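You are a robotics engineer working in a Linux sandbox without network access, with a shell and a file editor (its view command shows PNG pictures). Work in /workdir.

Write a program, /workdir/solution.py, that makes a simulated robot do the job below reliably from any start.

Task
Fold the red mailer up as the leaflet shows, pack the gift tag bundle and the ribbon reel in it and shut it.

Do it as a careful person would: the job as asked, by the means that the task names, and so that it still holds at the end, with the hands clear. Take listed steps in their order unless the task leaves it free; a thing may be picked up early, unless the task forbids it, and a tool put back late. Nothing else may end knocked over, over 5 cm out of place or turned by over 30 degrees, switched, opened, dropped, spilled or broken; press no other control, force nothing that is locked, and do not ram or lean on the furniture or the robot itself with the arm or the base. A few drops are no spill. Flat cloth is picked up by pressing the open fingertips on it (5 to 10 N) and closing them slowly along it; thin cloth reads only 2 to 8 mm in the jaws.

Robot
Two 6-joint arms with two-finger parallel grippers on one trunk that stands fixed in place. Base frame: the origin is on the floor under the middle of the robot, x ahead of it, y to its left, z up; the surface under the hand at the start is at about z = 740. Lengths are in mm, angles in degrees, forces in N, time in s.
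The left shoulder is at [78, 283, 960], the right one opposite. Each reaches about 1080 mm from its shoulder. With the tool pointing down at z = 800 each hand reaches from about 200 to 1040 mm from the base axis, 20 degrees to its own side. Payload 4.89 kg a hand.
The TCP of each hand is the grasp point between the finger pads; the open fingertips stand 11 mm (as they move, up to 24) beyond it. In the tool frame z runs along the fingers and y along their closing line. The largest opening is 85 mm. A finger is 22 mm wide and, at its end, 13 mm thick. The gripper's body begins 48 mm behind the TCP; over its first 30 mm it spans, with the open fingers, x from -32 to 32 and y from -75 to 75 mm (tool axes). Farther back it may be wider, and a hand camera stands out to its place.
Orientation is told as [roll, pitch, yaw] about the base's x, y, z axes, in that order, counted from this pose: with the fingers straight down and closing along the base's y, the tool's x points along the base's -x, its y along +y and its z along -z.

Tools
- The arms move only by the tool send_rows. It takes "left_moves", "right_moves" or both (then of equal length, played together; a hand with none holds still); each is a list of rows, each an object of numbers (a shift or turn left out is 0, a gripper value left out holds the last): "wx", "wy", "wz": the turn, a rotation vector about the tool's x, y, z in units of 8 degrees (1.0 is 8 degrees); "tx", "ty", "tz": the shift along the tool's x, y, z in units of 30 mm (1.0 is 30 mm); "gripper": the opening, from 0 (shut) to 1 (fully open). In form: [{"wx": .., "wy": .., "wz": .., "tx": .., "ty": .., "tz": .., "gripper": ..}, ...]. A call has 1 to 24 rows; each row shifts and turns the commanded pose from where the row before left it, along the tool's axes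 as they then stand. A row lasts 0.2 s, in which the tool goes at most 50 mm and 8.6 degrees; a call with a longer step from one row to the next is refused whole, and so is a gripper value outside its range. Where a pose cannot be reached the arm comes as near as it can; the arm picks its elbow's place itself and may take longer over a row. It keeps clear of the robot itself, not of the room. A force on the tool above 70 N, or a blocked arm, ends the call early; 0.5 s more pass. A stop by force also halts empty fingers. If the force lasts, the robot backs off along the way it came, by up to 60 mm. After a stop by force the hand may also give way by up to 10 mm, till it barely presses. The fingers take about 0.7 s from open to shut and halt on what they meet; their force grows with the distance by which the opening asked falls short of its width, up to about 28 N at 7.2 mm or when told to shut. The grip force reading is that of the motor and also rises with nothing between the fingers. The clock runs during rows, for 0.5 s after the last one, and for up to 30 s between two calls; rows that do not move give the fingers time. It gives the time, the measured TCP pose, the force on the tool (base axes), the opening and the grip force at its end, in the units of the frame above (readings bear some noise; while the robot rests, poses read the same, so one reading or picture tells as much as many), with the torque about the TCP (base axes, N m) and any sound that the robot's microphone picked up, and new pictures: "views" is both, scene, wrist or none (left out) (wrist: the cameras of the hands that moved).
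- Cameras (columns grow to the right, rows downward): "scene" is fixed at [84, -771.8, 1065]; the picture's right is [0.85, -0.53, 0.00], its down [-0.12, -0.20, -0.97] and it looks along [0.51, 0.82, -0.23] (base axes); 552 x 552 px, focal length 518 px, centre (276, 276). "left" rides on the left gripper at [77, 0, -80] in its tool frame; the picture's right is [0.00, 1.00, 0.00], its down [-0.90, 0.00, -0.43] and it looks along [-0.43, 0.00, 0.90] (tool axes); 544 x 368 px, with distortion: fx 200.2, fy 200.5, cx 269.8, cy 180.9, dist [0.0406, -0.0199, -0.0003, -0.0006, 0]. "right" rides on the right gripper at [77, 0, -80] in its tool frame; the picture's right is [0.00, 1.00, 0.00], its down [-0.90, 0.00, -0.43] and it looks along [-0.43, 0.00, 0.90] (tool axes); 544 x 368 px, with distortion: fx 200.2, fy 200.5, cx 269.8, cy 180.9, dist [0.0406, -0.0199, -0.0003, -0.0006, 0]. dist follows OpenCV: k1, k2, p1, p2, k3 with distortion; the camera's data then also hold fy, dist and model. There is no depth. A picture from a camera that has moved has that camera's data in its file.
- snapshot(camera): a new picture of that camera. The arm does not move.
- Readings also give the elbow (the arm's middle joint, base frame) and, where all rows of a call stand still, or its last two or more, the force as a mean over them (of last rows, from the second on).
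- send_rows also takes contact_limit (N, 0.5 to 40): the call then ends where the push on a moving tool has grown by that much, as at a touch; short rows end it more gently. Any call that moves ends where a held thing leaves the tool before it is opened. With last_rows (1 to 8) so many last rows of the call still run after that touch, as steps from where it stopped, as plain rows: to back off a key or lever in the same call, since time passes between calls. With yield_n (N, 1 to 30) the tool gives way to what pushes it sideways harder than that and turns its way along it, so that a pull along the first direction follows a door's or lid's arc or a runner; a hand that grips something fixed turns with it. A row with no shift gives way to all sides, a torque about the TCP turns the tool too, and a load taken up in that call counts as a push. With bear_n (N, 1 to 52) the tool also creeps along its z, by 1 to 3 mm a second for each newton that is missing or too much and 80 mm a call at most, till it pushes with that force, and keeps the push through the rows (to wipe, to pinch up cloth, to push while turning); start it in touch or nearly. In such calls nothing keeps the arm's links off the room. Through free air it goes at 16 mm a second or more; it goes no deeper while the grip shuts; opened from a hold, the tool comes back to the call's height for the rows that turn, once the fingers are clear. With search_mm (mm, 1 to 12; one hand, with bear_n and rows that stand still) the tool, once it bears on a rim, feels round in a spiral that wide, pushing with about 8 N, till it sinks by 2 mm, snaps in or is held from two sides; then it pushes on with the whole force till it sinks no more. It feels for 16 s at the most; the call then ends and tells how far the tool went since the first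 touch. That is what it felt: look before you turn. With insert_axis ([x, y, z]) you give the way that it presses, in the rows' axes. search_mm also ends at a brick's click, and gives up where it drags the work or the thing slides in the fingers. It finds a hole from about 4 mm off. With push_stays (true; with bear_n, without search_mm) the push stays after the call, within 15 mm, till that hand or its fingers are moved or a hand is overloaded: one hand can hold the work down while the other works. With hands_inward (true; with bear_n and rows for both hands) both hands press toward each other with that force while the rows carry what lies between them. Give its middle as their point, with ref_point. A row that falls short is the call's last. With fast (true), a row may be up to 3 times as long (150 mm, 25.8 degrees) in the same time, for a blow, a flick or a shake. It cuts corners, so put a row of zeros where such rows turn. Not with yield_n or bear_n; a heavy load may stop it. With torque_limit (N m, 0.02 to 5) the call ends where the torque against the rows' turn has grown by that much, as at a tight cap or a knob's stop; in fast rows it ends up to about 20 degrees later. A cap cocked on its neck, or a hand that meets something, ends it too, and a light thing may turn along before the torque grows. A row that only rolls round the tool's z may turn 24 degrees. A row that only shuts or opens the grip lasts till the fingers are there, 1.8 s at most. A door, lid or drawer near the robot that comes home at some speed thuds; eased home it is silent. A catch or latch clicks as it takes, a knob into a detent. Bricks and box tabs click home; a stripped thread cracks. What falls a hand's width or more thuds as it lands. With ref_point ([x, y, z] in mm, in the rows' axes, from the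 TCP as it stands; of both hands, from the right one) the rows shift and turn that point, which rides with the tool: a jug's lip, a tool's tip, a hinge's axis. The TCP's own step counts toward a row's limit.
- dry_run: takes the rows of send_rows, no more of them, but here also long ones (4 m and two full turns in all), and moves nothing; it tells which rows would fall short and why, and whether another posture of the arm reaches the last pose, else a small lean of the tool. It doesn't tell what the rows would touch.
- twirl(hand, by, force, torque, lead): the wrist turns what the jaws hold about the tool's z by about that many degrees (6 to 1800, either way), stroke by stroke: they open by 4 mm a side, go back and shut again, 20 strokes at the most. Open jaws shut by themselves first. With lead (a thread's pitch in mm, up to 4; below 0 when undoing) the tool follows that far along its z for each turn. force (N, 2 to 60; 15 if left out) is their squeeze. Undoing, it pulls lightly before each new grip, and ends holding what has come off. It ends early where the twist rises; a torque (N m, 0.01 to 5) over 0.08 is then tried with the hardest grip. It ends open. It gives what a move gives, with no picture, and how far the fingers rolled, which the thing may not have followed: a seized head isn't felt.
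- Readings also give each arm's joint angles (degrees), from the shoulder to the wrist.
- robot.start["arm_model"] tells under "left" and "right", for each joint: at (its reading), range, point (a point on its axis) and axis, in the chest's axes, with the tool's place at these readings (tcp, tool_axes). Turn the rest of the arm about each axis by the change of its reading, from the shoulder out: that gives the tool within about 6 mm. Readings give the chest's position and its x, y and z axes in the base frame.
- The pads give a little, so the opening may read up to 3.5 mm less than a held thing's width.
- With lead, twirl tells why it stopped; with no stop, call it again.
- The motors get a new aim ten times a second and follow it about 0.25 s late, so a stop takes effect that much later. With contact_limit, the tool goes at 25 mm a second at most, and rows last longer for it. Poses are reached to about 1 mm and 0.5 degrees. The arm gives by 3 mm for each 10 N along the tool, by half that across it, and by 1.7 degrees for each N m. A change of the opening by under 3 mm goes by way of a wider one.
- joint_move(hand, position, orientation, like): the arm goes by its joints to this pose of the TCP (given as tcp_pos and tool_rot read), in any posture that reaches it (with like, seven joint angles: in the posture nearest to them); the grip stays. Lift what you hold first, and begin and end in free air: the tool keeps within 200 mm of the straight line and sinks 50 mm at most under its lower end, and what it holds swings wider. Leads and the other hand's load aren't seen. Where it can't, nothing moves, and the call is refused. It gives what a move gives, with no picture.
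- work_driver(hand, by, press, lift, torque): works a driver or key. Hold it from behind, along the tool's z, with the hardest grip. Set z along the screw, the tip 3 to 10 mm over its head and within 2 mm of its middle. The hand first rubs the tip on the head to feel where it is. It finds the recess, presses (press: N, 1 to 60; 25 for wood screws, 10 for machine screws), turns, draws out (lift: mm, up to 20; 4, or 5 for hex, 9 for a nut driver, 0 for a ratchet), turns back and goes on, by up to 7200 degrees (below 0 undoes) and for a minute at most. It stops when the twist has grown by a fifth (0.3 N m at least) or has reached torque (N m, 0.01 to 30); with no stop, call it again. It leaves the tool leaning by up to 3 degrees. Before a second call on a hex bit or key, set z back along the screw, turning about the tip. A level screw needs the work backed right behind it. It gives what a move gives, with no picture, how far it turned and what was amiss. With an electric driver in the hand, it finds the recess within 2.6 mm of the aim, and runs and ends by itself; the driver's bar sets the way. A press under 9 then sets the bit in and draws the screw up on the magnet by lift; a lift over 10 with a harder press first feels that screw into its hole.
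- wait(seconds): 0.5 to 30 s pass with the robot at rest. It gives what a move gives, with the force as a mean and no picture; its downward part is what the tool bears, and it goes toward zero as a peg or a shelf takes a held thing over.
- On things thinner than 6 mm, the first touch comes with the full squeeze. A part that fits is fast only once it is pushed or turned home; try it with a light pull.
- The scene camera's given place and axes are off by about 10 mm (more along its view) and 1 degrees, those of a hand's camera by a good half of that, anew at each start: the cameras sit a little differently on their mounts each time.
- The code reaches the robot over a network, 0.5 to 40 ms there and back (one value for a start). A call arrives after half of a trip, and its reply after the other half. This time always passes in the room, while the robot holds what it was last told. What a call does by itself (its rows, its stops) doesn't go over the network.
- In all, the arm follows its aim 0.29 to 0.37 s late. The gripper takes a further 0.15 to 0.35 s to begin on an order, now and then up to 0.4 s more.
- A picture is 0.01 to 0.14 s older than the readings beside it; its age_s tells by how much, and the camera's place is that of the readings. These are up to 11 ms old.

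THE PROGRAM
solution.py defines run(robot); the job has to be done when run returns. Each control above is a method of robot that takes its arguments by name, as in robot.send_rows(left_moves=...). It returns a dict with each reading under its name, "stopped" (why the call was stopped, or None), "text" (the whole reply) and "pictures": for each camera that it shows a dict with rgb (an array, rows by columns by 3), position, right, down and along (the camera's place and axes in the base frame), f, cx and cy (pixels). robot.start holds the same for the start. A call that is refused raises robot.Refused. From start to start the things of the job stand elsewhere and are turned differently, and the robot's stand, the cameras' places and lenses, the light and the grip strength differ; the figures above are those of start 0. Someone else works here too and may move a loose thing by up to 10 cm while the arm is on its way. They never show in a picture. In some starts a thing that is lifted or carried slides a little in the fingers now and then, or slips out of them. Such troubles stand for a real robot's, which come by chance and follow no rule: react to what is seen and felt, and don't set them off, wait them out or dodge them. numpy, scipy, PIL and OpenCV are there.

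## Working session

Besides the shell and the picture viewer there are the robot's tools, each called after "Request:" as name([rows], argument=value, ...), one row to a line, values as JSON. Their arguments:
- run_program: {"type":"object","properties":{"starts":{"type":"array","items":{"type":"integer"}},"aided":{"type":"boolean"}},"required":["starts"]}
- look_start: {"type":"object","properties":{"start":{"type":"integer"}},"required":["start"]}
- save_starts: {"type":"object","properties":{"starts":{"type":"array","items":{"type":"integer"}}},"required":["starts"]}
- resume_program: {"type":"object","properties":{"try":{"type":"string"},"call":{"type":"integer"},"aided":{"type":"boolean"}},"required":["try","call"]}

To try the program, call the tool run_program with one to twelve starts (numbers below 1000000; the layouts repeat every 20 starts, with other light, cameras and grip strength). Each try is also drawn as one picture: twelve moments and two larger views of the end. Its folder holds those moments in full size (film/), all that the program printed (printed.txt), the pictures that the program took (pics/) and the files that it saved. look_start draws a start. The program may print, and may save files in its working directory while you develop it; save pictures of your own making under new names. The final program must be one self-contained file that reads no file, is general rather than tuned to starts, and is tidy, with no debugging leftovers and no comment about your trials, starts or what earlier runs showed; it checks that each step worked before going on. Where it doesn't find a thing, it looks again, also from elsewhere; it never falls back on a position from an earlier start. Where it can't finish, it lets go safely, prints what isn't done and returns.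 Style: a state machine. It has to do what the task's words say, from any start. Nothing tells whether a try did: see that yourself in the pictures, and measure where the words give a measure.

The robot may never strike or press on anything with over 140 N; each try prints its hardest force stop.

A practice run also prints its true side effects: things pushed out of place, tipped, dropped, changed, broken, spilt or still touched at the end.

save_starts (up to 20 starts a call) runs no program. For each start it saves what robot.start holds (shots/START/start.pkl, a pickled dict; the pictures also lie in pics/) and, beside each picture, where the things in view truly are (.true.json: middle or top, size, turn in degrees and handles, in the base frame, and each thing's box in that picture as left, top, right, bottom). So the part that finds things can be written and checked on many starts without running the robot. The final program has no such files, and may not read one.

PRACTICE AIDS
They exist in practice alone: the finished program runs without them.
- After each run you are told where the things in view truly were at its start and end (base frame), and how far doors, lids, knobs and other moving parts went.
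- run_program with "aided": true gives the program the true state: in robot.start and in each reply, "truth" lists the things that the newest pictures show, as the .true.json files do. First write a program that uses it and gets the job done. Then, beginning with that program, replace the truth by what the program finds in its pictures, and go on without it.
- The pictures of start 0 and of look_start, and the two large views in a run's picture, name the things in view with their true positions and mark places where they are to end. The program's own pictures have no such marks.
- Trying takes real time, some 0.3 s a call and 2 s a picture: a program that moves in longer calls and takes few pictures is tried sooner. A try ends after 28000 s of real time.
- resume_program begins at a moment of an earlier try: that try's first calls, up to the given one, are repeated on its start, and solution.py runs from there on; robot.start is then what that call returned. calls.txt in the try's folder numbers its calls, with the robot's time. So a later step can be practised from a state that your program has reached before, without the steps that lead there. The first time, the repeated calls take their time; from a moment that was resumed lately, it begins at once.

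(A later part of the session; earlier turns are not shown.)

View /workdir/my/b.png

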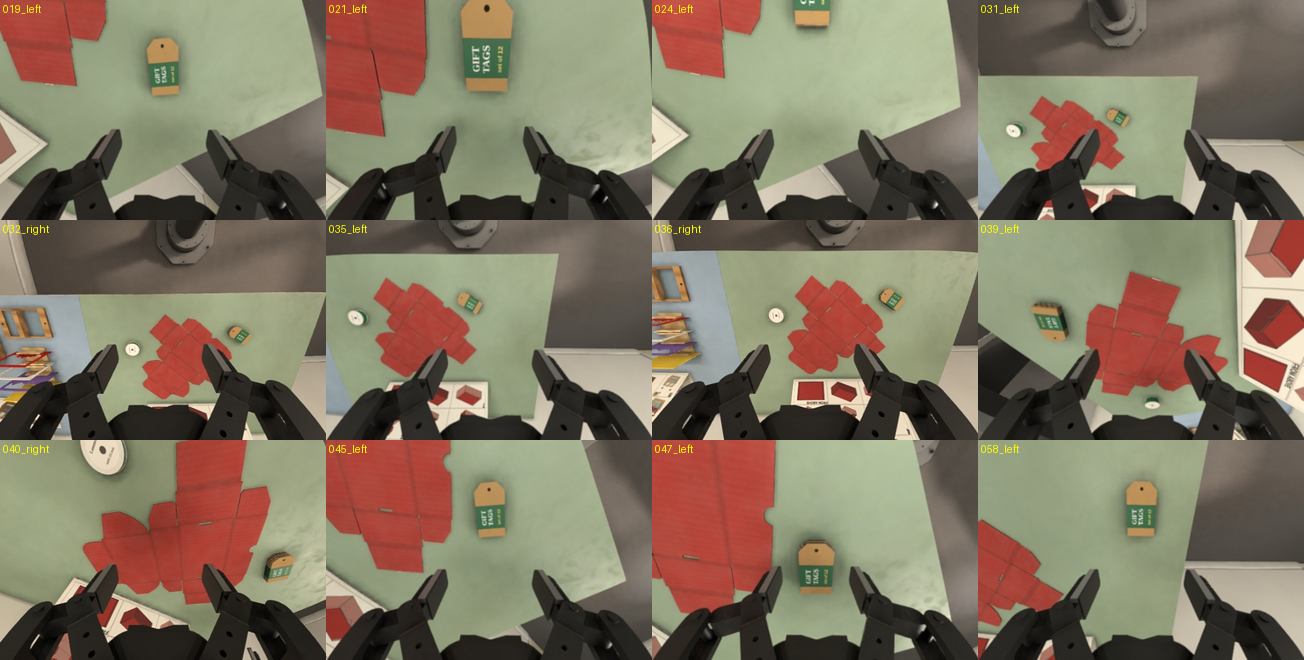

